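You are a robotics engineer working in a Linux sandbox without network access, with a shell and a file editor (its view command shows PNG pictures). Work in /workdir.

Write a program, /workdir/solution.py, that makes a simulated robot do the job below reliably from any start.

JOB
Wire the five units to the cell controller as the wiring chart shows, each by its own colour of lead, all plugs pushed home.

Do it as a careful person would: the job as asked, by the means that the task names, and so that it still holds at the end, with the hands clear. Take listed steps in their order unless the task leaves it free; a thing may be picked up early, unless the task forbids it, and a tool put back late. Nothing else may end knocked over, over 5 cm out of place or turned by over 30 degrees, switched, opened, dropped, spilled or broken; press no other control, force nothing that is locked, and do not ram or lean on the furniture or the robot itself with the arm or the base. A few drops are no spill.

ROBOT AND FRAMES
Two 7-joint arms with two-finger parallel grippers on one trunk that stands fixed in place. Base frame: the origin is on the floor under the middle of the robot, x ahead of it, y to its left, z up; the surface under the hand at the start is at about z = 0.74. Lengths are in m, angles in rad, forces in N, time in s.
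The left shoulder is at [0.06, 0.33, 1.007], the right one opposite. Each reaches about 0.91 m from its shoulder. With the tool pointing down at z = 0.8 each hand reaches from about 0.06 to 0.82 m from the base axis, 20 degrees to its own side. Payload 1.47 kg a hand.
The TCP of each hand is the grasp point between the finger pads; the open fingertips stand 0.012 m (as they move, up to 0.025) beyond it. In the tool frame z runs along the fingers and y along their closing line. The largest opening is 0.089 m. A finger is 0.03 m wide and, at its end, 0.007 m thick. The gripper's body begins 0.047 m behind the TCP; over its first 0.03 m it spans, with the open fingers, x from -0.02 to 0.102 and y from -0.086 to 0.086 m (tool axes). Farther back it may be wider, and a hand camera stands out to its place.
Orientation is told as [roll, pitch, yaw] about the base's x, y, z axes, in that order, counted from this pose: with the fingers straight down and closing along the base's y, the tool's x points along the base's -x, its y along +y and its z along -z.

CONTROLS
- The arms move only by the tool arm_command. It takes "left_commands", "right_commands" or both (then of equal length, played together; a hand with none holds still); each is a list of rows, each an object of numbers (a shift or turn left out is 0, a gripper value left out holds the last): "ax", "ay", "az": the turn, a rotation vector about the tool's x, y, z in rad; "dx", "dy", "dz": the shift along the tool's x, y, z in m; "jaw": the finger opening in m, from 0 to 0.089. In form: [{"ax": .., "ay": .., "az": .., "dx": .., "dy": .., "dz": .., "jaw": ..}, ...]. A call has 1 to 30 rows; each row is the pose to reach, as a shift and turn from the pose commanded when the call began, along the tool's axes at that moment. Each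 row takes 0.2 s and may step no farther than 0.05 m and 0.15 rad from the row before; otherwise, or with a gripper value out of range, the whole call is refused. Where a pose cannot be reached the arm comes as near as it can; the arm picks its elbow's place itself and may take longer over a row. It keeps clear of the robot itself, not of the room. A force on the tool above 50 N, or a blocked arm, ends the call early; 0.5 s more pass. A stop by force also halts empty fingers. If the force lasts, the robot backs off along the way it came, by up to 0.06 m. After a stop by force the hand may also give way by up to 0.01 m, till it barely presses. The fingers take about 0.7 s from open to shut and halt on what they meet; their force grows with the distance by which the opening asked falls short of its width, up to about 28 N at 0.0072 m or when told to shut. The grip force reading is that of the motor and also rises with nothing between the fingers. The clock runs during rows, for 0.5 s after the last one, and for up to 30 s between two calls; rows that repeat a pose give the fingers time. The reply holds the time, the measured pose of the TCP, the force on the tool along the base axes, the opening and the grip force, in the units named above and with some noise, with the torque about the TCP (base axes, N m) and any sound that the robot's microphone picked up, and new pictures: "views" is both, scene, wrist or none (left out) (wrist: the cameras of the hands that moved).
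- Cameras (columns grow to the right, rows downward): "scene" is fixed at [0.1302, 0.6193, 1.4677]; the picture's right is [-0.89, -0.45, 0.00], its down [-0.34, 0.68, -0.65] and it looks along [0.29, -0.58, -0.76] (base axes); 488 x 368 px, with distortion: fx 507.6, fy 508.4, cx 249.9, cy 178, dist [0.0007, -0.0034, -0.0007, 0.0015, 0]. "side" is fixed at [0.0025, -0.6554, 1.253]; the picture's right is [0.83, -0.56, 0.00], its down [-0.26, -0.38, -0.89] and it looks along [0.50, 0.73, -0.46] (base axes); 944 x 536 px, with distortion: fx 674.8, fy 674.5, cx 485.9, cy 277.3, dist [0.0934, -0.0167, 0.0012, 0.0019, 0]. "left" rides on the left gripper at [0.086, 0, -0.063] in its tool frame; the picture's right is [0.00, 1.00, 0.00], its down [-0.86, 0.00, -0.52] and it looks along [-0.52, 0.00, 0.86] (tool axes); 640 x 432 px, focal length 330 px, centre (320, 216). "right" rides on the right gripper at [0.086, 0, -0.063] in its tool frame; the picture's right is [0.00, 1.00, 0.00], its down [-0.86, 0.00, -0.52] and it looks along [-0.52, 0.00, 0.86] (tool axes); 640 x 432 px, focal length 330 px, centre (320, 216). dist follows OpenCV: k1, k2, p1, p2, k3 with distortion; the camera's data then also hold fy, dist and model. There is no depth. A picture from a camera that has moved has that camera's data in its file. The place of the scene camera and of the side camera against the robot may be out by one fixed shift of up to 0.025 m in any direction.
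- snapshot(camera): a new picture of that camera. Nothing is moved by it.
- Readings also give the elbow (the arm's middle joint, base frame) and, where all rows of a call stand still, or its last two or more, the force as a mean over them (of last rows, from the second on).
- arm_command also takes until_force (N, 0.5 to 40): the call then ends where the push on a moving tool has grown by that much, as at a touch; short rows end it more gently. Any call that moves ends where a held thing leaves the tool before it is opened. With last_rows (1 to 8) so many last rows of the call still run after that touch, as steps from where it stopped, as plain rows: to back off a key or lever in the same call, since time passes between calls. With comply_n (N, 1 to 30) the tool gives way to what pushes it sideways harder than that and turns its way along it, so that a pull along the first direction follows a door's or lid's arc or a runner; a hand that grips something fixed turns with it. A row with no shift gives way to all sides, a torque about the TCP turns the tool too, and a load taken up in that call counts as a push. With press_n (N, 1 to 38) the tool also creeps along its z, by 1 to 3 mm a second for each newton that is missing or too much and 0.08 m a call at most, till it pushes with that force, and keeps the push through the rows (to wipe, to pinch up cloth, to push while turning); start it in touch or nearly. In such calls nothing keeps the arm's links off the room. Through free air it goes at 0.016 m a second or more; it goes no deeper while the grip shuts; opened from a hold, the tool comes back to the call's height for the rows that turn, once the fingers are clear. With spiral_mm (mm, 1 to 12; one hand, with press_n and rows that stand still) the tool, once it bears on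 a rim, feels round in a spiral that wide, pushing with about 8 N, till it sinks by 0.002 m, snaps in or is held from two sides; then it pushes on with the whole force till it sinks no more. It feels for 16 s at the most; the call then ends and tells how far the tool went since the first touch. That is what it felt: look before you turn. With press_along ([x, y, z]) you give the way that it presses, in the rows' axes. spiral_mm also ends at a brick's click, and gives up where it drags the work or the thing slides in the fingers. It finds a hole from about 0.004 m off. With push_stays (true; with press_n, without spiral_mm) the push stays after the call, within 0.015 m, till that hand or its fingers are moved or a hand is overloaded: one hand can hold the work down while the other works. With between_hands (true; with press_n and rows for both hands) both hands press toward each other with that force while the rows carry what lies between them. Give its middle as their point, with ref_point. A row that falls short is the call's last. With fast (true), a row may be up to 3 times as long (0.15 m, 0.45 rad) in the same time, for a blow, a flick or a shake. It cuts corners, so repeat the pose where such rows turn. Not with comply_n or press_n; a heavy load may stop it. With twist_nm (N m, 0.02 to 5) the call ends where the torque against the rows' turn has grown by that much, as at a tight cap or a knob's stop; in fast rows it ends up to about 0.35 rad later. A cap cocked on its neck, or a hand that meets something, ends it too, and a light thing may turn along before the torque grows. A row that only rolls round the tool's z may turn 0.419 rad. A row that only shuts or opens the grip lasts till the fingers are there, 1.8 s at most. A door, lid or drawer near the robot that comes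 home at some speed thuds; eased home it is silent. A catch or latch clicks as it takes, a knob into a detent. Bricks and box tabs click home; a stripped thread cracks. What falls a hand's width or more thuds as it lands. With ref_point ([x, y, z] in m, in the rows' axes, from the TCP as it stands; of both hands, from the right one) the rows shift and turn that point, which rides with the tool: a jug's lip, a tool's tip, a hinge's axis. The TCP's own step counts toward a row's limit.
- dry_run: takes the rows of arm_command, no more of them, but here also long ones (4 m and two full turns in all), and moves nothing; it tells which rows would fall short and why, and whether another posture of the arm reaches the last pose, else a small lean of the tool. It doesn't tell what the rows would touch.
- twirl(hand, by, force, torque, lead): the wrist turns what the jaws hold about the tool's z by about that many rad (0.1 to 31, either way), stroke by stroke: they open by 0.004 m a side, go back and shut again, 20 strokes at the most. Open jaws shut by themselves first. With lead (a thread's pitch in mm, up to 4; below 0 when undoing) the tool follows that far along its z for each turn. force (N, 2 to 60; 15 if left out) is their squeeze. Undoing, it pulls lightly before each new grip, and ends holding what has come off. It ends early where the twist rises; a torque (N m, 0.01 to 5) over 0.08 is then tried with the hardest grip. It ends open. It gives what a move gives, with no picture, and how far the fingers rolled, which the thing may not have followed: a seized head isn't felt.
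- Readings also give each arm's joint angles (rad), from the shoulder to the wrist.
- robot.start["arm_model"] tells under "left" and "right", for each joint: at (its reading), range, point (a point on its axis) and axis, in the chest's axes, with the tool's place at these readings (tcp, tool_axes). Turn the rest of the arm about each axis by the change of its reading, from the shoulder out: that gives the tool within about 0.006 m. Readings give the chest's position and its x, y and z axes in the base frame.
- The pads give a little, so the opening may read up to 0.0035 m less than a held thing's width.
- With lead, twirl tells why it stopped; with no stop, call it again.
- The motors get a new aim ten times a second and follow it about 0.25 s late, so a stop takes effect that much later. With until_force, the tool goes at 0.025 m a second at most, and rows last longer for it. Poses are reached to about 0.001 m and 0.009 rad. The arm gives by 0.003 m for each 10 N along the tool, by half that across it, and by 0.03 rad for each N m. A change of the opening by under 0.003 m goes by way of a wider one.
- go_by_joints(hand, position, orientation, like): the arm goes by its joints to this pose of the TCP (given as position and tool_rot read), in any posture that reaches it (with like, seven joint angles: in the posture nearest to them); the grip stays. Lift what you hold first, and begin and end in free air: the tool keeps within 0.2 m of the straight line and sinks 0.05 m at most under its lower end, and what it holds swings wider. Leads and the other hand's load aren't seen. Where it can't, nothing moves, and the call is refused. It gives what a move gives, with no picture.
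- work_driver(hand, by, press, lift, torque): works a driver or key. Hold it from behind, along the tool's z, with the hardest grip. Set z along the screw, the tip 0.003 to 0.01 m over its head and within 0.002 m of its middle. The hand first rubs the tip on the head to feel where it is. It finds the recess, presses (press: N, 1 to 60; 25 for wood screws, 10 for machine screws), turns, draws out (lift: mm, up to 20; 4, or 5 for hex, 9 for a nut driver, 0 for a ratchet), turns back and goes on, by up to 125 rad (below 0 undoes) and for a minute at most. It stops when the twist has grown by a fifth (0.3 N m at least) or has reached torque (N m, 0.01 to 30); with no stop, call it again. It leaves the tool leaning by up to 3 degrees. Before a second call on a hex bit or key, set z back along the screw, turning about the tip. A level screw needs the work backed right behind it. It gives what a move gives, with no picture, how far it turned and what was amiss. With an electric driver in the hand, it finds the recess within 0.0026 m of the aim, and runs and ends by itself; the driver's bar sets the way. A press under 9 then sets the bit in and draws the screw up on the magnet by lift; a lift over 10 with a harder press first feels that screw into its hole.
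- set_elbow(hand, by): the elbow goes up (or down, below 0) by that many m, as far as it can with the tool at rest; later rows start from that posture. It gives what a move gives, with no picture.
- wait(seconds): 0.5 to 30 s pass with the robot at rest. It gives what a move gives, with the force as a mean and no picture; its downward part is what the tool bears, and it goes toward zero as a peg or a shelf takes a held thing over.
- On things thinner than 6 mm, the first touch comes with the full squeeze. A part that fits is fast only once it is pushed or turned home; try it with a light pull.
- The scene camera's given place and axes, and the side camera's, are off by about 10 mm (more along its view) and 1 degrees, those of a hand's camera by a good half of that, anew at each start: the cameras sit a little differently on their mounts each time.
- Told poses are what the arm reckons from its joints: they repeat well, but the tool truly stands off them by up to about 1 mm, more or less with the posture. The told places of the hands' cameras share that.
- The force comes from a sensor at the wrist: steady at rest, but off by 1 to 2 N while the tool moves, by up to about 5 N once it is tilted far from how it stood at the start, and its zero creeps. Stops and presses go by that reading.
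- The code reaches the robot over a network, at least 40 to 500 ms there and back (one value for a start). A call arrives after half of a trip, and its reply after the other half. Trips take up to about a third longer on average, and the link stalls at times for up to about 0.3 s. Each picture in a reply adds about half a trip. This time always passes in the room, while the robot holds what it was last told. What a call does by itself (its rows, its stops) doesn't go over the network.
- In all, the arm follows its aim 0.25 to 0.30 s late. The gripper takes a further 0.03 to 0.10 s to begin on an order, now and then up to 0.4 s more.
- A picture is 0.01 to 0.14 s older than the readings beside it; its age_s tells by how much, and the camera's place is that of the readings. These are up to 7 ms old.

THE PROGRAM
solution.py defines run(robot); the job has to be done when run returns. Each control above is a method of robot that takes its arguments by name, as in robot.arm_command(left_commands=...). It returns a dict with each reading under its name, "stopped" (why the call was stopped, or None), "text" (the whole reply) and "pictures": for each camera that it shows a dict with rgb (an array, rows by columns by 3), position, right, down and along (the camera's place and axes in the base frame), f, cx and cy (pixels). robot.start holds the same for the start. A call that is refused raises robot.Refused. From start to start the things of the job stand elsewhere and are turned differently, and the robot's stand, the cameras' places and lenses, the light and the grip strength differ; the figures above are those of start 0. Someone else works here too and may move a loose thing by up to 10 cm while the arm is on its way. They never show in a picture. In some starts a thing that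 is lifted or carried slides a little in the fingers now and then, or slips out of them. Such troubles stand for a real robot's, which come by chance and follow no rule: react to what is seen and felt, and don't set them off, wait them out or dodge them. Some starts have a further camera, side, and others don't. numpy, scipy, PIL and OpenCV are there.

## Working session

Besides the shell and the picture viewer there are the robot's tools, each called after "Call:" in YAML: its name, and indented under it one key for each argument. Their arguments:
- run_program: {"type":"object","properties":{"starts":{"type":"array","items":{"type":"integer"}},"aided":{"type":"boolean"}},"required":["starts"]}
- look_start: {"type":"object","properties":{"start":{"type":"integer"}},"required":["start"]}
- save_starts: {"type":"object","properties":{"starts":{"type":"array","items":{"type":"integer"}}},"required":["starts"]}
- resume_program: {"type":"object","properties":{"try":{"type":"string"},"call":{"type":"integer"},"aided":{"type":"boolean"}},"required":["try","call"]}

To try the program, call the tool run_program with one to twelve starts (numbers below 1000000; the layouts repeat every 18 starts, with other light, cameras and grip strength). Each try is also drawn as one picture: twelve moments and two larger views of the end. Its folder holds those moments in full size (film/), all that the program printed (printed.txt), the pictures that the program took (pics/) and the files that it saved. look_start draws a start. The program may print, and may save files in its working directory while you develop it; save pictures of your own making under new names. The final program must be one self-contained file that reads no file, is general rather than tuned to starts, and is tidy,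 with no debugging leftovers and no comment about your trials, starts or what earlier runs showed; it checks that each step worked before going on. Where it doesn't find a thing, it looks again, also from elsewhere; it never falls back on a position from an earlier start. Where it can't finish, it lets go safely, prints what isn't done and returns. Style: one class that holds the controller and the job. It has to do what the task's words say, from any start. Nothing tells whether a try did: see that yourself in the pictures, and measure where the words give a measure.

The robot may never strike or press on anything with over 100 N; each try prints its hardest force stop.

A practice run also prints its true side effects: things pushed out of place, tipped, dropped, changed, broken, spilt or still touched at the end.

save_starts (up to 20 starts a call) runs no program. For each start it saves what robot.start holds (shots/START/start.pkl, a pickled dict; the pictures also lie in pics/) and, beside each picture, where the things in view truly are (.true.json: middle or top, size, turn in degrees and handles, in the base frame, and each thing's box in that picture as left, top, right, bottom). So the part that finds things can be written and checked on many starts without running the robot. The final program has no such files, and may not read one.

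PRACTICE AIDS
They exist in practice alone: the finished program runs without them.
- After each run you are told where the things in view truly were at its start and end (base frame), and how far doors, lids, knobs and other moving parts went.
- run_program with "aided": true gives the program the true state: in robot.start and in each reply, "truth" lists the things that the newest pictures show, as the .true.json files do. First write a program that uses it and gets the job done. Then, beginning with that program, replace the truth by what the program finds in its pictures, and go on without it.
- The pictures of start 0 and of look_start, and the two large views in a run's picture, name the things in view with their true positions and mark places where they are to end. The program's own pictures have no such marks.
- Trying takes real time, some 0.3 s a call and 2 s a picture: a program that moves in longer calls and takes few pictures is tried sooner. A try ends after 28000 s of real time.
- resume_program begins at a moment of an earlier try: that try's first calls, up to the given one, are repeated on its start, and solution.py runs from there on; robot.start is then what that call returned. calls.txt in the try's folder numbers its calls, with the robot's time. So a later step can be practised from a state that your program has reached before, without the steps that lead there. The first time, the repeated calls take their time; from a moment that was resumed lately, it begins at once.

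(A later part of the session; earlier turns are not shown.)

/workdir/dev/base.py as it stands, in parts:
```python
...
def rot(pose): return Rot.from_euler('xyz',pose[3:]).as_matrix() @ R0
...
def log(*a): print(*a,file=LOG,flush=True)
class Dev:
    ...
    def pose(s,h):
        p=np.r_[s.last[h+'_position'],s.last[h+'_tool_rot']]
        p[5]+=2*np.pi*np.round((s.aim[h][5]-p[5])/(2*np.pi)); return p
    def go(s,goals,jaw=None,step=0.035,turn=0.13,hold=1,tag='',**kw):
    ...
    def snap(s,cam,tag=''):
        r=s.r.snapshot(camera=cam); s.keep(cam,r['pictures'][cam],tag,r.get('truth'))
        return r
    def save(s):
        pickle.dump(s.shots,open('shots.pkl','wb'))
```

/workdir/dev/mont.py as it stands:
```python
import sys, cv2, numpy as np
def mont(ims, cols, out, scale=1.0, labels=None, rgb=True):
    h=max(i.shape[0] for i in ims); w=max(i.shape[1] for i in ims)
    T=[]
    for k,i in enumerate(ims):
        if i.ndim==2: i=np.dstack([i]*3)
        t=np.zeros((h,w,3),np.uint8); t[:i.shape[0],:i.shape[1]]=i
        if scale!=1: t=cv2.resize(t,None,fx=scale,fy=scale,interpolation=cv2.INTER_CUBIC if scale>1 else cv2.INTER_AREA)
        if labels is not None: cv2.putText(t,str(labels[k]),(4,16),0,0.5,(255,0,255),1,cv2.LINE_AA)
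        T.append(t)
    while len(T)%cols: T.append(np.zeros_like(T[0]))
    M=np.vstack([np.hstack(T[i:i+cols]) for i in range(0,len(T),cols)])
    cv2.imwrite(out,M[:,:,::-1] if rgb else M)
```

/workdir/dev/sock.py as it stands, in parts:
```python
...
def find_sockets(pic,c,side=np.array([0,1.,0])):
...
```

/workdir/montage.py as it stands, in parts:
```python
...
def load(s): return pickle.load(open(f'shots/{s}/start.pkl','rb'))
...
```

Call:
run_program:
  starts: [0]
  aided: true

```text
start 0: the program ran to its end; ended at 169 s after 98 calls; force stops 0; side effects: none; picture: runs/006_start0/film.png
truly, at the start (base frame, m): blue lead middle [0.223, 0.045, 0.743]; blue plug middle [0.217, 0.261, 0.747], turned 1.0 degrees; blue plug middle [0.228, -0.171, 0.747], turned -179.0 degrees; yellow lead middle [0.285, -0.031, 0.743]; yellow plug middle [0.286, 0.184, 0.747], turned 0.0 degrees; yellow plug middle [0.284, -0.245, 0.747], turned -180.0 degrees; green lead middle [0.326, 0.099, 0.743]; green plug middle [0.343, 0.313, 0.747], turned -6.0 degrees; green plug middle [0.335, -0.115, 0.747], turned -170.0 degrees; red lead middle [0.367, -0.017, 0.743]; red plug middle [0.356, 0.197, 0.747], turned 3.0 degrees; red plug middle [0.377, -0.232, 0.747], turned -177.0 degrees; white lead middle [0.399, 0.079, 0.743]; white plug middle [0.379, 0.293, 0.747], turned 5.0 degrees; white plug middle [0.419, -0.134, 0.747], turned -175.0 degrees; wiring chart middle [0.715, -0.02, 0.873], turned -91.0 degrees
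truly, at the end (base frame, m): blue lead middle [0.223, 0.045, 0.743]; blue plug middle [0.217, 0.261, 0.747], turned 1.0 degrees; blue plug middle [0.228, -0.171, 0.747], turned -179.0 degrees; yellow lead middle [0.285, -0.031, 0.743]; yellow plug middle [0.286, 0.184, 0.747], turned 0.0 degrees; yellow plug middle [0.284, -0.245, 0.747], turned -180.0 degrees; green lead middle [0.326, 0.099, 0.743]; green plug middle [0.343, 0.313, 0.747], turned -6.0 degrees; green plug middle [0.335, -0.115, 0.747], turned -170.0 degrees; red lead middle [0.378, -0.019, 0.744]; red plug middle [0.356, 0.195, 0.747], turned 3.0 degrees; red plug middle [0.406, -0.232, 0.747], turned -173.0 degrees; white lead middle [0.399, 0.079, 0.743]; white plug middle [0.379, 0.293, 0.747], turned 5.0 degrees; white plug middle [0.419, -0.135, 0.747], turned -174.0 degrees; wiring chart middle [0.715, -0.02, 0.873], turned -91.0 degrees
```

```bash
cd /workdir; cut -c1-330 runs/006_start0/log.txt; python3 - <<'E'
import pickle,sys,cv2
sys.path.insert(0,'dev')
from mont import *
S=pickle.load(open('runs/006_start0/shots.pkl','rb'))
S=[s for s in S if s['tag']!='truth']
S=[S[0],S[3],S[-2],S[-1]]
mont([s['pic']['rgb'] for s in S],2,'tmp/a.png',labels=[s['tag'] for s in S])
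E
```

```text
0.24 -0.31 {'stopped': None, 'text': 'every row is in reach', 'every row is in reach': '', 'pictures': {}}
0.22 -0.31 {'stopped': None, 'text': 'right hand would fall short: row 4 (row 4: joint 4 at its end (1 is at the shoulder); short by 0.017 m and 0.0 rad; another posture of the arm reaches the last pose)', 'right hand would fall short': 'row 4 (row 4: joint 4 at its end (1 is at the shoulder); short by 0.017 m and 0.0 rad; anoth
0.2 -0.31 {'stopped': None, 'text': 'right hand would fall short: row 3, 4 (row 3: joint 4 at its end (1 is at the shoulder); short by 0.007 m and 0.0 rad; another posture of the arm reaches the last pose)', 'right hand would fall short': 'row 3, 4 (row 3: joint 4 at its end (1 is at the shoulder); short by 0.007 m and 0.0 rad; 
0.21 -0.26 {'stopped': None, 'text': 'right hand would fall short: row 4 (row 4: joint 4 at its end (1 is at the shoulder); short by 0.012 m and 0.0 rad; another posture of the arm reaches the last pose)', 'right hand would fall short': 'row 4 (row 4: joint 4 at its end (1 is at the shoulder); short by 0.012 m and 0.0 rad; anoth
0.21 -0.23 {'stopped': None, 'text': 'every row is in reach', 'every row is in reach': '', 'pictures': {}}
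0.21 -0.2 {'stopped': None, 'text': 'every row is in reach', 'every row is in reach': '', 'pictures': {}}
0.25 -0.38 {'stopped': None, 'text': 'every row is in reach', 'every row is in reach': '', 'pictures': {}}
touch t 14.8 right [0.4119, -0.1352, 0.7788] [0.447, 0.002, -1.48] err  F [0.4, 0.1, 0.7] w 0.0 23.0 T [-0.03, 0.05, 0.01] stop stopped in row 6 (right hand): the force on the tool changed by as much as was asked; the commanded pose now lies on the row's line, as far along as the tool got {'stopped in row 6 (right hand)': "the f
stopped in row 6 (right hand): the force on the tool changed by as much as was asked; the commanded pose now lies on the row's line, as far along as the tool got
press t 16.4 right [0.4118, -0.1352, 0.7788] [0.449, 0.002, -1.478] err  F [-0.3, -0.5, 3.1] w 0.0 22.6 T [-0.03, 0.07, 0.02] stop None {}
   TRUTH  [([0.379, 0.293, 0.747], 5.0, 90, [0.74, 0.755]), ([0.419, -0.134, 0.747], -175.0, 90, [0.74, 0.755])]
drag t 18.8 right [0.4061, -0.1357, 0.7799] [0.456, 0.0, -1.482] err  F [1.2, -1.5, 5.9] w 0.0 22.2 T [0.01, 0.0, 0.03] stop None {}
   TRUTH  [([0.379, 0.293, 0.747], 5.0, 90, [0.74, 0.755]), ([0.416, -0.135, 0.749], -175.0, 90, [0.74, 0.759])]
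drag t 21.4 right [0.3979, -0.1355, 0.7771] [0.448, 0.002, -1.478] err  F [-0.4, -0.2, 0.1] w 0.0 22.8 T [0.01, -0.06, 0.02] stop None {}
   TRUTH  [([0.379, 0.293, 0.747], 5.0, 90, [0.74, 0.755]), ([0.419, -0.135, 0.747], -174.0, 90, [0.74, 0.755])]
drag t 24.0 right [0.391, -0.1355, 0.7771] [0.448, 0.002, -1.478] err  F [-0.1, -0.4, 0.1] w 0.0 21.9 T [0.03, -0.02, 0.04] stop None {}
   TRUTH  [([0.379, 0.293, 0.747], 5.0, 90, [0.74, 0.755]), ([0.419, -0.135, 0.747], -174.0, 90, [0.74, 0.755])]
   TRUTH  [([0.379, 0.293, 0.747], 5.0, 90, [0.74, 0.755]), ([0.419, -0.135, 0.747], -174.0, 90, [0.74, 0.755])]
ctrl 0 tip [0.3914 0.0201 0.7495] gap 0.0636 [-0.9, -0.2, 0.4] [0.0, -0.06, -0.02] True
ctrl 10 tip [0.4037 0.019  0.7492] gap 0.0513 [0.2, -0.3, 0.2] [0.02, 0.05, 0.02] True
ctrl 15 tip [0.4108 0.0208 0.751 ] gap 0.0442 [-1.3, -0.2, 0.5] [-0.05, -0.08, -0.05] True
ctrl 20 tip [0.4191 0.0197 0.7528] gap 0.0359 [-1.0, -0.7, 1.4] [0.04, -0.08, 0.0] True
ctrl 25 tip [0.4307 0.0201 0.7545] gap 0.0243 [0.0, 0.0, -0.2] [-0.01, 0.01, 0.02] True
ctrl 30 tip [0.4354 0.0203 0.7551] gap 0.0196 [-1.2, -0.2, 0.2] [0.02, -0.08, 0.04] True
valve 0 tip [ 0.3902 -0.2008  0.7506] gap 0.0648 [-0.1, -0.3, 0.1] [0.04, -0.01, 0.0] True
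valve 15 tip [ 0.4311 -0.1997  0.7519] gap 0.0239 [-1.1, -0.2, 0.5] [0.04, -0.02, 0.03] True
valve 25 tip [ 0.4338 -0.1994  0.7534] gap 0.0212 [-1.3, 0.1, 1.2] [0.02, 0.0, 0.04] True
lamp 0 tip [ 0.4034 -0.2751  0.7518] gap 0.0516 [-2.5, -0.2, 2.7] [0.02, -0.33, -0.01] True
lamp 15 tip [ 0.4237 -0.2751  0.749 ] gap 0.0313 [-1.3, -0.6, 0.2] [0.05, -0.12, 0.0] True
lamp 25 tip [ 0.4339 -0.2751  0.754 ] gap 0.0211 [-1.2, -0.6, 0.6] [0.06, -0.03, 0.04] True
thin 0 tip [0.4343 0.0199 0.7571] gap 0.0207 [-0.3, -0.1, 0.1] [0.02, -0.03, 0.0] True
thin 5 tip [0.4401 0.0211 0.7557] gap 0.0149 [-0.6, -0.2, -0.4] [0.06, -0.05, 0.01] True
thin 10 tip [0.4403 0.0189 0.7559] gap 0.0147 [-0.7, -0.2, 0.2] [0.06, -0.03, 0.02] True
```

View /workdir/tmp/a.png

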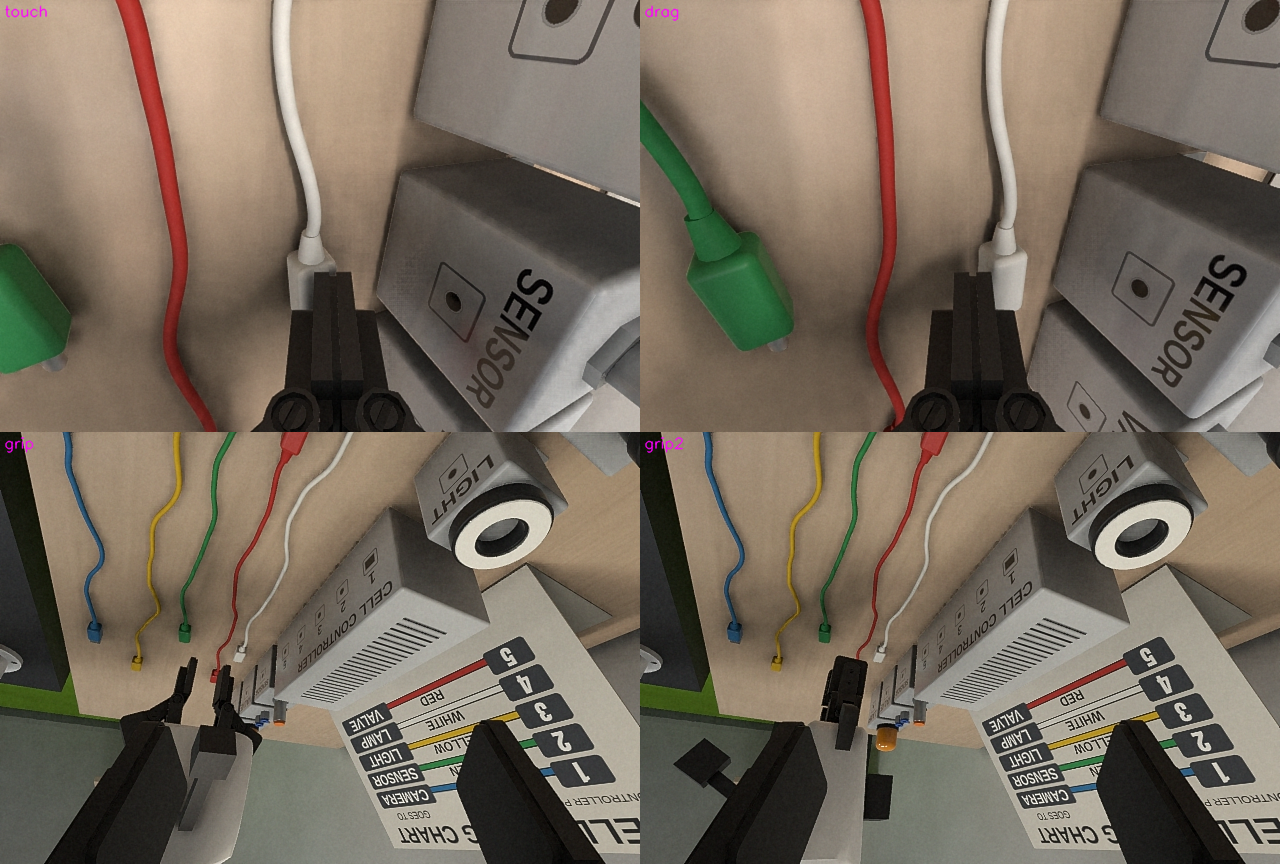

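```bash
cd /workdir; cat > dev/lay.py <<'E'
import sys,json; sys.path.insert(0,'dev')
import sock, functools
from sock import *
_st=sock.stencil
@functools.lru_cache(None)
def st(kind,a,b): return _st(kind,(a*0.0001,b*0.0001))
sock.stencil=lambda k,b: st(k,max(1,min(30,round(b[0]/0.0001))),max(1,min(30,2*round(b[1]/0.0002))))
OUT={}
for s in range(18):
    d=pickle.load(open(f'shots/{s}/start.pkl','rb'))
    F=[o for h in('left','right') for o in find_sockets(d['pictures'][h],np.zeros(6)) if o.score>0.78]
    offs=np.array([0.27,0.185,0.092,0.046,0,-0.046,-0.092,-0.175,-0.25,-0.325])
    best=min(((sum(min(abs(o.at[1]-y-offs[[0,2] if o.kind=='flat' else [1,3,4,5,6,7,8,9]])) for o in F),y) for y in np.arange(-0.15,0.21,0.05)))
    x=np.median([o.at[0] for o in F]); xr=0.455+0.05*round((x-0.455)/0.05); y=round(best[1],3)
    OUT[s]=(round(xr,3),y)
    t=json.load(open(f'shots/{s}/pics/000_scene.true.json'))['things']
    print(s,len(F),f'{x:.3f} {xr:.3f} {y:.2f}',' '.join(f"{p['name'][0]}({(xr-p['centre'][0])*1000:.0f},{(p['centre'][1]-y)*1000:.0f})" for p in t if 'plug' in p['name']))
print(OUT)
E
python3 dev/lay.py
```

```text
0 16 0.454 0.455 0.05 b(238,211) b(227,-221) y(169,134) y(171,-295) g(112,263) g(120,-165) r(99,147) r(78,-282) w(76,243) w(36,-184)
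1 15 0.455 0.455 0.00 b(213,234) b(221,-199) y(184,163) y(201,-266) g(94,339) g(137,-88) r(90,173) r(97,-256) w(51,150) w(14,-278)
2 17 0.554 0.555 0.00 b(230,198) b(216,-235) y(123,169) y(171,-254) g(191,301) g(140,-125) r(110,106) r(57,-320) w(107,282) w(33,-142)
3 7 0.505 0.505 -0.05 b(166,340) b(219,-90) y(172,91) y(72,-323) g(119,259) g(183,-159) r(95,132) r(163,-290) w(83,217) w(71,-212)
4 17 0.553 0.555 -0.05 b(224,264) b(238,-169) y(187,253) y(195,-176) g(33,352) g(16,-77) r(136,122) r(25,-292) w(116,241) w(13,-176)
5 15 0.447 0.455 0.00 b(201,131) b(179,-301) y(139,326) y(203,-99) g(59,321) g(159,-92) r(120,239) r(121,-186) w(71,150) w(37,-278)
6 15 0.459 0.455 0.00 b(226,294) b(227,-139) y(158,155) y(229,-269) g(85,292) g(30,-128) r(19,207) r(115,-211) w(57,204) w(57,-225)
7 16 0.452 0.455 -0.05 b(246,250) b(247,-183) y(192,227) y(214,-202) g(136,327) g(150,-102) r(99,130) r(130,-298) w(66,323) w(44,-106)
8 14 0.457 0.455 0.00 b(207,312) b(239,-120) y(60,294) y(172,-120) g(135,202) g(153,-222) r(16,66) r(45,-362) w(66,182) w(62,-248)
9 18 0.453 0.455 0.00 b(150,337) b(219,-89) y(243,127) y(217,-297) g(19,149) g(58,-279) r(92,276) r(108,-153) w(71,90) w(10,-333)
10 19 0.559 0.555 0.00 b(163,328) b(203,-103) y(189,82) y(102,-339) g(60,331) g(41,-98) r(23,225) r(20,-205) w(77,144) w(36,-284)
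11 16 0.510 0.505 0.05 b(198,331) b(225,-102) y(213,247) y(174,-182) g(152,250) g(136,-180) r(31,117) r(137,-299) w(10,217) w(33,-212)
12 16 0.455 0.455 0.00 b(241,303) b(245,-130) y(84,293) y(15,-130) g(15,194) g(143,-211) r(90,110) r(110,-316) w(46,200) w(59,-226)
13 7 0.458 0.455 0.10 b(234,208) b(229,-225) y(195,132) y(176,-298) g(123,254) g(127,-175) r(25,99) r(44,-330) w(52,246) w(43,-183)
14 14 0.451 0.455 0.00 b(193,128) b(223,-303) y(207,260) y(194,-168) g(122,311) g(122,-115) r(8,100) r(22,-329) w(96,230) w(34,-195)
15 11 0.455 0.455 0.10 b(215,191) b(224,-242) y(158,151) y(169,-279) g(123,317) g(113,-111) r(20,296) r(41,-133) w(48,128) w(114,-296)
16 16 0.457 0.455 0.00 b(239,243) b(237,-190) y(217,121) y(184,-297) g(148,233) g(204,-191) r(88,82) r(94,-348) w(69,151) w(41,-277)
17 15 0.501 0.505 0.05 b(203,349) b(242,-82) y(194,211) y(230,-217) g(47,296) g(14,-132) r(129,286) r(107,-143) w(17,197) w(132,-214)
{0: (0.455, np.float64(0.05)), 1: (0.455, np.float64(0.0)), 2: (0.555, np.float64(0.0)), 3: (0.505, np.float64(-0.05)), 4: (0.555, np.float64(-0.05)), 5: (0.455, np.float64(0.0)), 6: (0.455, np.float64(0.0)), 7: (0.455, np.float64(-0.05)), 8: (0.455, np.float64(0.0)), 9: (0.455, np.float64(0.0)), 10: (0.555, np.float64(0.0)), 11: (0.505, np.float64(0.05)), 12: (0.455, np.float64(0.0)), 13: (0.455, np.float64(0.1)), 14: (0.455, np.float64(0.0)), 15: (0.455, np.float64(0.1)), 16: (0.455, np.float64(0.0)), 17: (0.505, np.float64(0.05))}
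```

```bash
cd /workdir; cat dev/base.py > solution.py; cat >> solution.py <<'E'
def run(robot):
    d=Dev(robot)
    d.show=lambda *a,**k:None
    def tr(col,tag=''):
        t=d.snap('scene','truth')['truth']
        t=t['things'] if isinstance(t,dict) else t
        log('   TRUTH',tag,[(x['centre'],x['yaw'],x['tilt'],x['foot_top_z']) for x in t if x['name']==col+' plug'])
    def tip(p,r,pi,y,L=0.0245):
        q=np.r_[p,r,pi,y].astype(float); q[:3]-=rot(q)[:,2]*L; return q
    def st(H,tag):
        l=d.last; p=d.pose(H); t=p[:3]+rot(p)[:,2]*0.0245
        log(tag,'t',l['t'],'tip',np.round(t,4),l[H+'_tool_rot'],'F',l[H+'_force'],'w',l[H+'_gripper_width'],l.get('heard'),(l['stopped'] or '')[:170],[str(k)[:20]+':'+str(v)[:150] for k,v in l.items() if not k.startswith(('left','right','chest','stopped')) and k not in('t','text','truth','pictures','heard')])
    H='left'
    d.go({'right':[0.33,-0.33,1.0,0,0,0]})
    for deg in (0,10,20,30):
        ph=-np.radians(deg)
        d.go({H:tip([0.33,0.42,0.76],ph,0,1.57)},jaw=0.022,hold=2)
        d.go({H:tip([0.33,0.42,0.735],ph,0,1.57)},step=0.002,until_force=2,hold=0); st(H,f'table{deg}')
    d.go({H:tip([0.33,0.42,0.8],0,0,1.57)})
    for col,P,hd,roll,sy in (('blue',[0.217,0.261],91,10,0.32),('white',[0.379,0.293],95,-20,0.235)):
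        hd=np.radians(hd); ph=np.radians(roll); p=np.array(P)-0.0045*np.array([np.cos(hd),np.sin(hd)])
        zt=0.7407+0.0185*abs(np.sin(ph))
        g=tip([*p,zt],ph,0,hd); up=g.copy(); up[:3]-=rot(g)[:,2]*0.05
        d.go({H:up},jaw=0.023,hold=2); st(H,'up')
        d.go({H:g},step=0.01,hold=2); st(H,'down')
        d.go({H:g},jaw=0,hold=3,views='wrist',tag='shut'); st(H,'shut'); tr(col)
        d.go({H:up},step=0.01,hold=2,views='wrist',tag='lift'); st(H,'lift'); tr(col)
        dz=zt-0.7475
        d.go({H:tip([0.415,sy,0.80],0,0,0)},step=0.02)
        d.go({H:tip([0.415,sy,0.78+dz],0,0,0)},step=0.01,hold=2,views='wrist',tag='pre'); st(H,'pre'); tr(col)
        for oy,oz in ((0,0),(0.0015,0),(0,0.0025),(-0.002,-0.003)):
            d.go({H:tip([0.418,sy+oy,0.78+dz+oz],0,0,0)},step=0.005,hold=2); st(H,f'-- off {oy} {oz}')
            d.go({H:d.aim[H]+[0.022,0,0,0,0,0]},step=0.002,until_force=4,hold=0); st(H,'touch')
            d.go({H:d.aim[H]},hold=1,press_n=20,spiral_mm=5,press_along=[-1,0,0]); st(H,'spiral'); tr(col)
            d.aim[H][3:]=0
            d.go({H:d.aim[H]+[-0.018,0,0,0,0,0]},step=0.002,until_force=5,hold=0); st(H,'pull5')
            if d.last['stopped']: d.go({H:d.aim[H]+[-0.018,0,0,0,0,0]},step=0.002,until_force=12,hold=0); st(H,'pull12')
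            if d.last['stopped']: d.go({H:d.aim[H]+[-0.025,0,0,0,0,0]},step=0.002,until_force=25,hold=0); st(H,'pull25')
            if d.last['stopped']: break
        d.go({H:tip([0.39,sy+0.1,0.79],0,0,0)},step=0.01)
        d.go({H:tip([0.39,sy+0.1,0.749],0,0,0)},step=0.01)
        d.go({H:d.aim[H]},jaw=0.03,hold=3)
        d.go({H:d.aim[H]+[0,0,0.08,0,0,0]}); tr(col)
    d.save()
E
```

```text
(no output)
```

Call:
run_program:
  starts: [0]
  aided: true

```text
start 0: the program ran to its end; ended at 268 s after 81 calls; force stops 8, the hardest at 73 N; side effects: none; picture: runs/007_start0/film.png
truly, at the start (base frame, m): blue lead middle [0.223, 0.045, 0.743]; blue plug middle [0.217, 0.261, 0.747], turned 1.0 degrees; blue plug middle [0.228, -0.171, 0.747], turned -179.0 degrees; yellow lead middle [0.285, -0.031, 0.743]; yellow plug middle [0.286, 0.184, 0.747], turned 0.0 degrees; yellow plug middle [0.284, -0.245, 0.747], turned -180.0 degrees; green lead middle [0.326, 0.099, 0.743]; green plug middle [0.343, 0.313, 0.747], turned -6.0 degrees; green plug middle [0.335, -0.115, 0.747], turned -170.0 degrees; red lead middle [0.367, -0.017, 0.743]; red plug middle [0.356, 0.197, 0.747], turned 3.0 degrees; red plug middle [0.377, -0.232, 0.747], turned -177.0 degrees; white lead middle [0.399, 0.079, 0.743]; white plug middle [0.379, 0.293, 0.747], turned 5.0 degrees; white plug middle [0.419, -0.134, 0.747], turned -175.0 degrees; wiring chart middle [0.715, -0.02, 0.873], turned -91.0 degrees
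truly, at the end (base frame, m): blue lead middle [0.223, 0.045, 0.743]; blue plug middle [0.217, 0.261, 0.747], turned 1.0 degrees; blue plug middle [0.228, -0.171, 0.747], turned -179.0 degrees; yellow lead middle [0.285, -0.031, 0.743]; yellow plug middle [0.286, 0.184, 0.747], turned 0.0 degrees; yellow plug middle [0.284, -0.245, 0.747], turned -180.0 degrees; green lead middle [0.326, 0.099, 0.743]; green plug middle [0.343, 0.313, 0.747], turned -6.0 degrees; green plug middle [0.335, -0.115, 0.747], turned -170.0 degrees; red lead middle [0.367, -0.017, 0.743]; red plug middle [0.356, 0.197, 0.747], turned 3.0 degrees; red plug middle [0.377, -0.232, 0.747], turned -177.0 degrees; white lead middle [0.399, 0.077, 0.743]; white plug middle [0.379, 0.29, 0.747], turned 7.0 degrees; white plug middle [0.419, -0.136, 0.747], turned -175.0 degrees
```

```bash
cd /workdir; cut -c1-300 runs/007_start0/log.txt | head -60
```

```text
table0 t 9.6 tip [0.3312 0.4207 0.7404] [0.002, 0.001, 1.564] F [0.2, -0.1, 0.5] w 0.0216 None stopped in row 12 (left hand): the force on the tool changed by as much as was asked; the commanded pose now lies on the row's line, as far along as the tool got []
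table10 t 14.2 tip [0.3296 0.4194 0.7432] [-0.176, 0.0, 1.576] F [0.3, -0.3, 0.0] w 0.0216 None stopped in row 11 (left hand): the force on the tool changed by as much as was asked; the commanded pose now lies on the row's line, as far along as the tool got []
table20 t 18.5 tip [0.3301 0.421  0.7457] [-0.347, -0.002, 1.571] F [-0.8, -0.1, 3.4] w 0.0216 None stopped in row 9 (left hand): the force on the tool changed by as much as was asked; the commanded pose now lies on the row's line, as far along as the tool got []
table30 t 21.9 tip [0.3294 0.4202 0.7474] [-0.45, 0.0, 1.567] F [0.6, -0.5, 0.5] w 0.0216 None stopped in row 6 (left hand): the force on the tool changed by as much as was asked; the commanded pose now lies on the row's line, as far along as the tool got []
up t 25.2 tip [0.3008 0.3724 0.7425] [-0.321, -0.001, 1.569] F [-1.1, 2.4, 5.2] w 0.0232 None  []
down t 26.2 tip [0.3007 0.3724 0.7425] [-0.321, 0.0, 1.569] F [-1.4, 2.5, 5.3] w 0.0232 None  []
shut t 28.1 tip [0.3013 0.3715 0.7426] [-0.321, 0.0, 1.569] F [0.4, -0.3, 0.3] w 0.0 None  []
   TRUTH  [([0.228, -0.171, 0.747], -179.0, 90, [0.74, 0.755])]
lift t 31.3 tip [0.2855 0.372  0.7903] [-0.323, 0.0, 1.572] F [0.1, 0.0, 0.0] w 0.0 None  []
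   TRUTH  [([0.217, 0.261, 0.747], 1.0, 90, [0.74, 0.755]), ([0.228, -0.171, 0.747], -179.0, 90, [0.74, 0.755])]
pre t 37.8 tip [0.4608 0.4322 0.866 ] [0.007, -0.494, -0.017] F [0.2, 0.3, 0.1] w 0.0 None  []
   TRUTH  [([0.217, 0.261, 0.747], 1.0, 90, [0.74, 0.755]), ([0.228, -0.171, 0.747], -179.0, 90, [0.74, 0.755])]
-- off 0 0 t 40.0 tip [0.4634 0.4321 0.8672] [0.007, -0.494, -0.019] F [0.3, 0.3, 0.1] w 0.0 None  []
touch t 43.2 tip [0.4827 0.4314 0.8775] [0.007, -0.492, -0.019] F [0.5, -0.1, -0.1] w 0.0 None  []
spiral t 56.1 tip [0.5527 0.4306 0.9161] [0.007, -0.492, -0.019] F [0.3, 0.1, 0.1] w 0.0 None  []
   TRUTH  [([0.217, 0.261, 0.747], 1.0, 90, [0.74, 0.755]), ([0.228, -0.171, 0.747], -179.0, 90, [0.74, 0.755])]
pull5 t 59.5 tip [0.5379 0.4309 0.9077] [0.007, -0.494, -0.019] F [0.2, -0.2, 0.0] w 0.0 None  []
-- off 0.0015 0 t 67.8 tip [0.5197 0.3663 0.7998] [-0.01, -0.499, 0.008] F [-0.1, 2.7, 1.6] w 0.0 None stopped in row 11 (left hand): the force on the tool passed its limit at 56 N (the readings are from after the stop); the commanded pose is now the measured one ['stops so far:1, the hardest at 56 
touch t 69.3 tip [0.5219 0.3665 0.7998] [-0.005, -0.504, 0.007] F [1.3, 2.1, 1.5] w 0.0 None stopped in row 3 (left hand): the force on the tool changed by as much as was asked; the commanded pose now lies on the row's line, as far along as the tool got ['stops so far:1, the hardest at 56 N']
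spiral t 82.2 tip [0.5917 0.3661 0.8378] [-0.005, -0.504, 0.007] F [0.6, 0.0, -0.1] w 0.0 None  ['stops so far:1, the hardest at 56 N']
   TRUTH  [([0.217, 0.261, 0.747], 1.0, 90, [0.74, 0.755]), ([0.228, -0.171, 0.747], -179.0, 90, [0.74, 0.755])]
pull5 t 85.7 tip [0.5762 0.3657 0.8297] [-0.005, -0.504, 0.007] F [0.2, 0.0, 0.2] w 0.0 None  ['stops so far:1, the hardest at 56 N']
-- off 0 0.0025 t 90.2 tip [0.5464 0.3524 0.7939] [-0.028, -0.482, 0.019] F [1.8, 0.2, 0.0] w 0.0 None stopped in row 19 (left hand): the force on the tool passed its limit at 54 N (the readings are from after the stop); the commanded pose is now the measured one ['stops so far:2, the hardest at 56 
touch t 93.4 tip [0.5689 0.3523 0.7954] [-0.021, -0.497, 0.017] F [-0.3, -0.2, 0.0] w 0.0 None  ['stops so far:2, the hardest at 56 N']
spiral t 106.3 tip [0.6392 0.3537 0.8336] [-0.021, -0.499, 0.018] F [0.6, 0.0, 0.2] w 0.0 None  ['stops so far:2, the hardest at 56 N']
   TRUTH  [([0.217, 0.261, 0.747], 1.0, 90, [0.74, 0.755]), ([0.228, -0.171, 0.747], -179.0, 90, [0.74, 0.755])]
pull5 t 109.7 tip [0.6235 0.3534 0.8248] [-0.021, -0.499, 0.018] F [0.1, 0.1, 0.3] w 0.0 None  ['stops so far:2, the hardest at 56 N']
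-- off -0.002 -0.003 t 116.2 tip [0.5717 0.3399 0.7727] [-0.045, -0.464, 0.033] F [1.3, 1.0, -0.5] w 0.0 None stopped in row 3 (left hand): the force on the tool passed its limit at 53 N (the readings are from after the stop); the commanded pose is now the measured one ['stops so far:3, the hardest 
touch t 118.3 tip [0.5795 0.3388 0.7738] [-0.035, -0.492, 0.028] F [-0.2, 0.4, 0.6] w 0.0 None stopped in row 6 (left hand): the force on the tool changed by as much as was asked; the commanded pose now lies on the row's line, as far along as the tool got ['stops so far:3, the hardest at 56 N']
spiral t 122.6 tip [0.5884 0.337  0.7904] [0.009, -0.59, -0.025] F [-2.0, 1.2, 1.1] w 0.0 None stopped in row 2 (left hand): it sank and bears again, or is held from two sides; the commanded pose is now the measured one ['the left tool went s:[0.006, -0.0021, 0.0143]', 'stops so far:3, the hardest a
   TRUTH  [([0.217, 0.261, 0.747], 1.0, 90, [0.74, 0.755]), ([0.228, -0.171, 0.747], -179.0, 90, [0.74, 0.755])]
pull5 t 124.7 tip [0.5875 0.3379 0.7896] [0.009, -0.585, -0.021] F [-0.1, -0.3, 0.7] w 0.0 None stopped in row 4 (left hand): the force on the tool changed by as much as was asked; the commanded pose now lies on the row's line, as far along as the tool got ['stops so far:3, the hardest at 56 N']
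pull12 t 127.6 tip [0.573  0.3373 0.7901] [0.009, -0.587, -0.019] F [5.3, -1.0, 1.3] w 0.0 None  ['stops so far:3, the hardest at 56 N']
   TRUTH  [([0.217, 0.261, 0.747], 1.0, 90, [0.74, 0.755]), ([0.228, -0.171, 0.747], -179.0, 90, [0.74, 0.755])]
up t 138.6 tip [0.4753 0.3294 0.8456] [-0.239, -0.276, 0.904] F [0.0, -0.7, 1.7] w 0.0228 None stopped in row 12 (left hand): the force on the tool passed its limit at 50 N (the readings are from after the stop); the commanded pose is now the measured one ['stops so far:6, the hardest at 73 N']
down t 140.5 tip [0.4701 0.3294 0.8437] [-0.325, -0.229, 1.119] F [-0.3, -1.5, 2.9] w 0.0232 None stopped in row 5 (left hand): the force on the tool passed its limit at 64 N (the readings are from after the stop); the commanded pose is now the measured one ['stops so far:7, the hardest at 73 N']
shut t 141.9 tip [0.4737 0.3278 0.8472] [-0.391, -0.201, 1.265] F [-1.2, 0.9, 6.7] w 0.0 None stopped in row 3 (left hand): the force on the tool passed its limit at 68 N (the readings are from after the stop); the commanded pose is now the measured one ['stops so far:8, the hardest at 73 N']
   TRUTH  [([0.379, 0.293, 0.747], 5.0, 90, [0.74, 0.755]), ([0.419, -0.134, 0.747], -175.0, 90, [0.74, 0.755])]
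lift t 146.4 tip [0.361  0.2868 0.7926] [-0.342, 0.002, 1.655] F [0.4, 0.0, 0.1] w 0.0 None  ['stops so far:8, the hardest at 73 N']
   TRUTH  [([0.379, 0.293, 0.747], 5.0, 90, [0.74, 0.755]), ([0.419, -0.134, 0.747], -175.0, 90, [0.74, 0.755])]
pre t 153.2 tip [0.4128 0.2347 0.7779] [-0.003, 0.005, -0.004] F [0.0, 0.0, 0.4] w 0.0 None  ['stops so far:8, the hardest at 73 N']
   TRUTH  [([0.379, 0.293, 0.747], 5.0, 90, [0.74, 0.755]), ([0.419, -0.134, 0.747], -175.0, 90, [0.74, 0.755])]
-- off 0 0 t 155.4 tip [0.4157 0.2345 0.7779] [-0.003, 0.005, -0.004] F [-0.2, 0.2, 0.3] w 0.0 None  ['stops so far:8, the hardest at 73 N']
touch t 158.6 tip [0.4381 0.235  0.7773] [-0.003, 0.007, -0.003] F [0.1, 0.3, 0.4] w 0.0 None  ['stops so far:8, the hardest at 73 N']
spiral t 176.1 tip [0.4398 0.233  0.7747] [-0.003, 0.007, -0.007] F [-7.2, -4.3, 2.6] w 0.0 None  ['the left tool went s:[-0.0002, -0.0015, -0.0028]', 'stops so far:8, the hardest at 73 N']
   TRUTH  [([0.379, 0.293, 0.747], 5.0, 90, [0.74, 0.755]), ([0.419, -0.134, 0.747], -175.0, 90, [0.74, 0.755])]
pull5 t 179.5 tip [0.4255 0.2353 0.7745] [-0.004, 0.005, -0.003] F [0.3, 0.1, 0.5] w 0.0 None  ['stops so far:8, the hardest at 73 N']
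-- off 0.0015 0 t 181.1 tip [0.4208 0.2388 0.7795] [-0.004, 0.005, -0.003] F [0.2, -0.4, 0.2] w 0.0 None  ['stops so far:8, the hardest at 73 N']
touch t 184.7 tip [0.4403 0.239  0.7795] [-0.004, 0.005, -0.003] F [0.0, 0.1, 0.5] w 0.0 None stopped in row 12 (left hand): the force on the tool changed by as much as was asked; the commanded pose now lies on the row's line, as far along as the tool got ['stops so far:8, the hardest at 73 N']
spiral t 202.2 tip [0.44   0.2367 0.7752] [-0.003, 0.007, -0.008] F [-7.1, -4.3, 2.0] w 0.0 None  ['the left tool went s:[0.0, -0.0023, -0.0042]', 'stops so far:8, the hardest at 73 N']
   TRUTH  [([0.379, 0.293, 0.747], 5.0, 90, [0.74, 0.755]), ([0.419, -0.134, 0.747], -175.0, 90, [0.74, 0.755])]
pull5 t 205.5 tip [0.426  0.2393 0.7756] [-0.004, 0.005, -0.003] F [0.3, 0.0, 0.5] w 0.0 None  ['stops so far:8, the hardest at 73 N']
-- off 0 0.0025 t 207.3 tip [0.4209 0.2377 0.7821] [-0.004, 0.005, -0.003] F [0.4, 0.3, 0.2] w 0.0 None  ['stops so far:8, the hardest at 73 N']
touch t 210.6 tip [0.4402 0.2372 0.7823] [-0.004, 0.005, -0.003] F [0.1, -0.3, 0.4] w 0.0 None stopped in row 12 (left hand): the force on the tool changed by as much as was asked; the commanded pose now lies on the row's line, as far along as the tool got ['stops so far:8, the hardest at 73 N']
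spiral t 228.1 tip [0.44   0.2313 0.7823] [-0.002, 0.009, -0.002] F [-6.5, 1.1, 3.8] w 0.0 None  ['the left tool went s:[0.0, -0.0061, 0.0001]', 'stops so far:8, the hardest at 73 N']
   TRUTH  [([0.379, 0.293, 0.747], 5.0, 90, [0.74, 0.755]), ([0.419, -0.134, 0.747], -175.0, 90, [0.74, 0.755])]
pull5 t 231.6 tip [0.4243 0.2314 0.7817] [-0.003, 0.005, -0.004] F [0.0, -0.1, 0.0] w 0.0 None  ['stops so far:8, the hardest at 73 N']
-- off -0.002 -0.003 t 233.3 tip [0.4203 0.2334 0.776 ] [-0.003, 0.005, -0.004] F [0.1, -0.3, 0.7] w 0.0 None  ['stops so far:8, the hardest at 73 N']
touch t 236.8 tip [0.4401 0.2332 0.7764] [-0.003, 0.005, -0.004] F [-0.3, -0.4, 0.4] w 0.0 None stopped in row 12 (left hand): the force on the tool changed by as much as was asked; the commanded pose now lies on the row's line, as far along as the tool got ['stops so far:8, the hardest at 73 N']
spiral t 254.3 tip [0.4397 0.23   0.7738] [-0.014, 0.005, -0.011] F [-7.4, -3.1, 4.7] w 0.0 None  ['the left tool went s:[-0.0004, -0.003, -0.0028]', 'stops so far:8, the hardest at 73 N']
```

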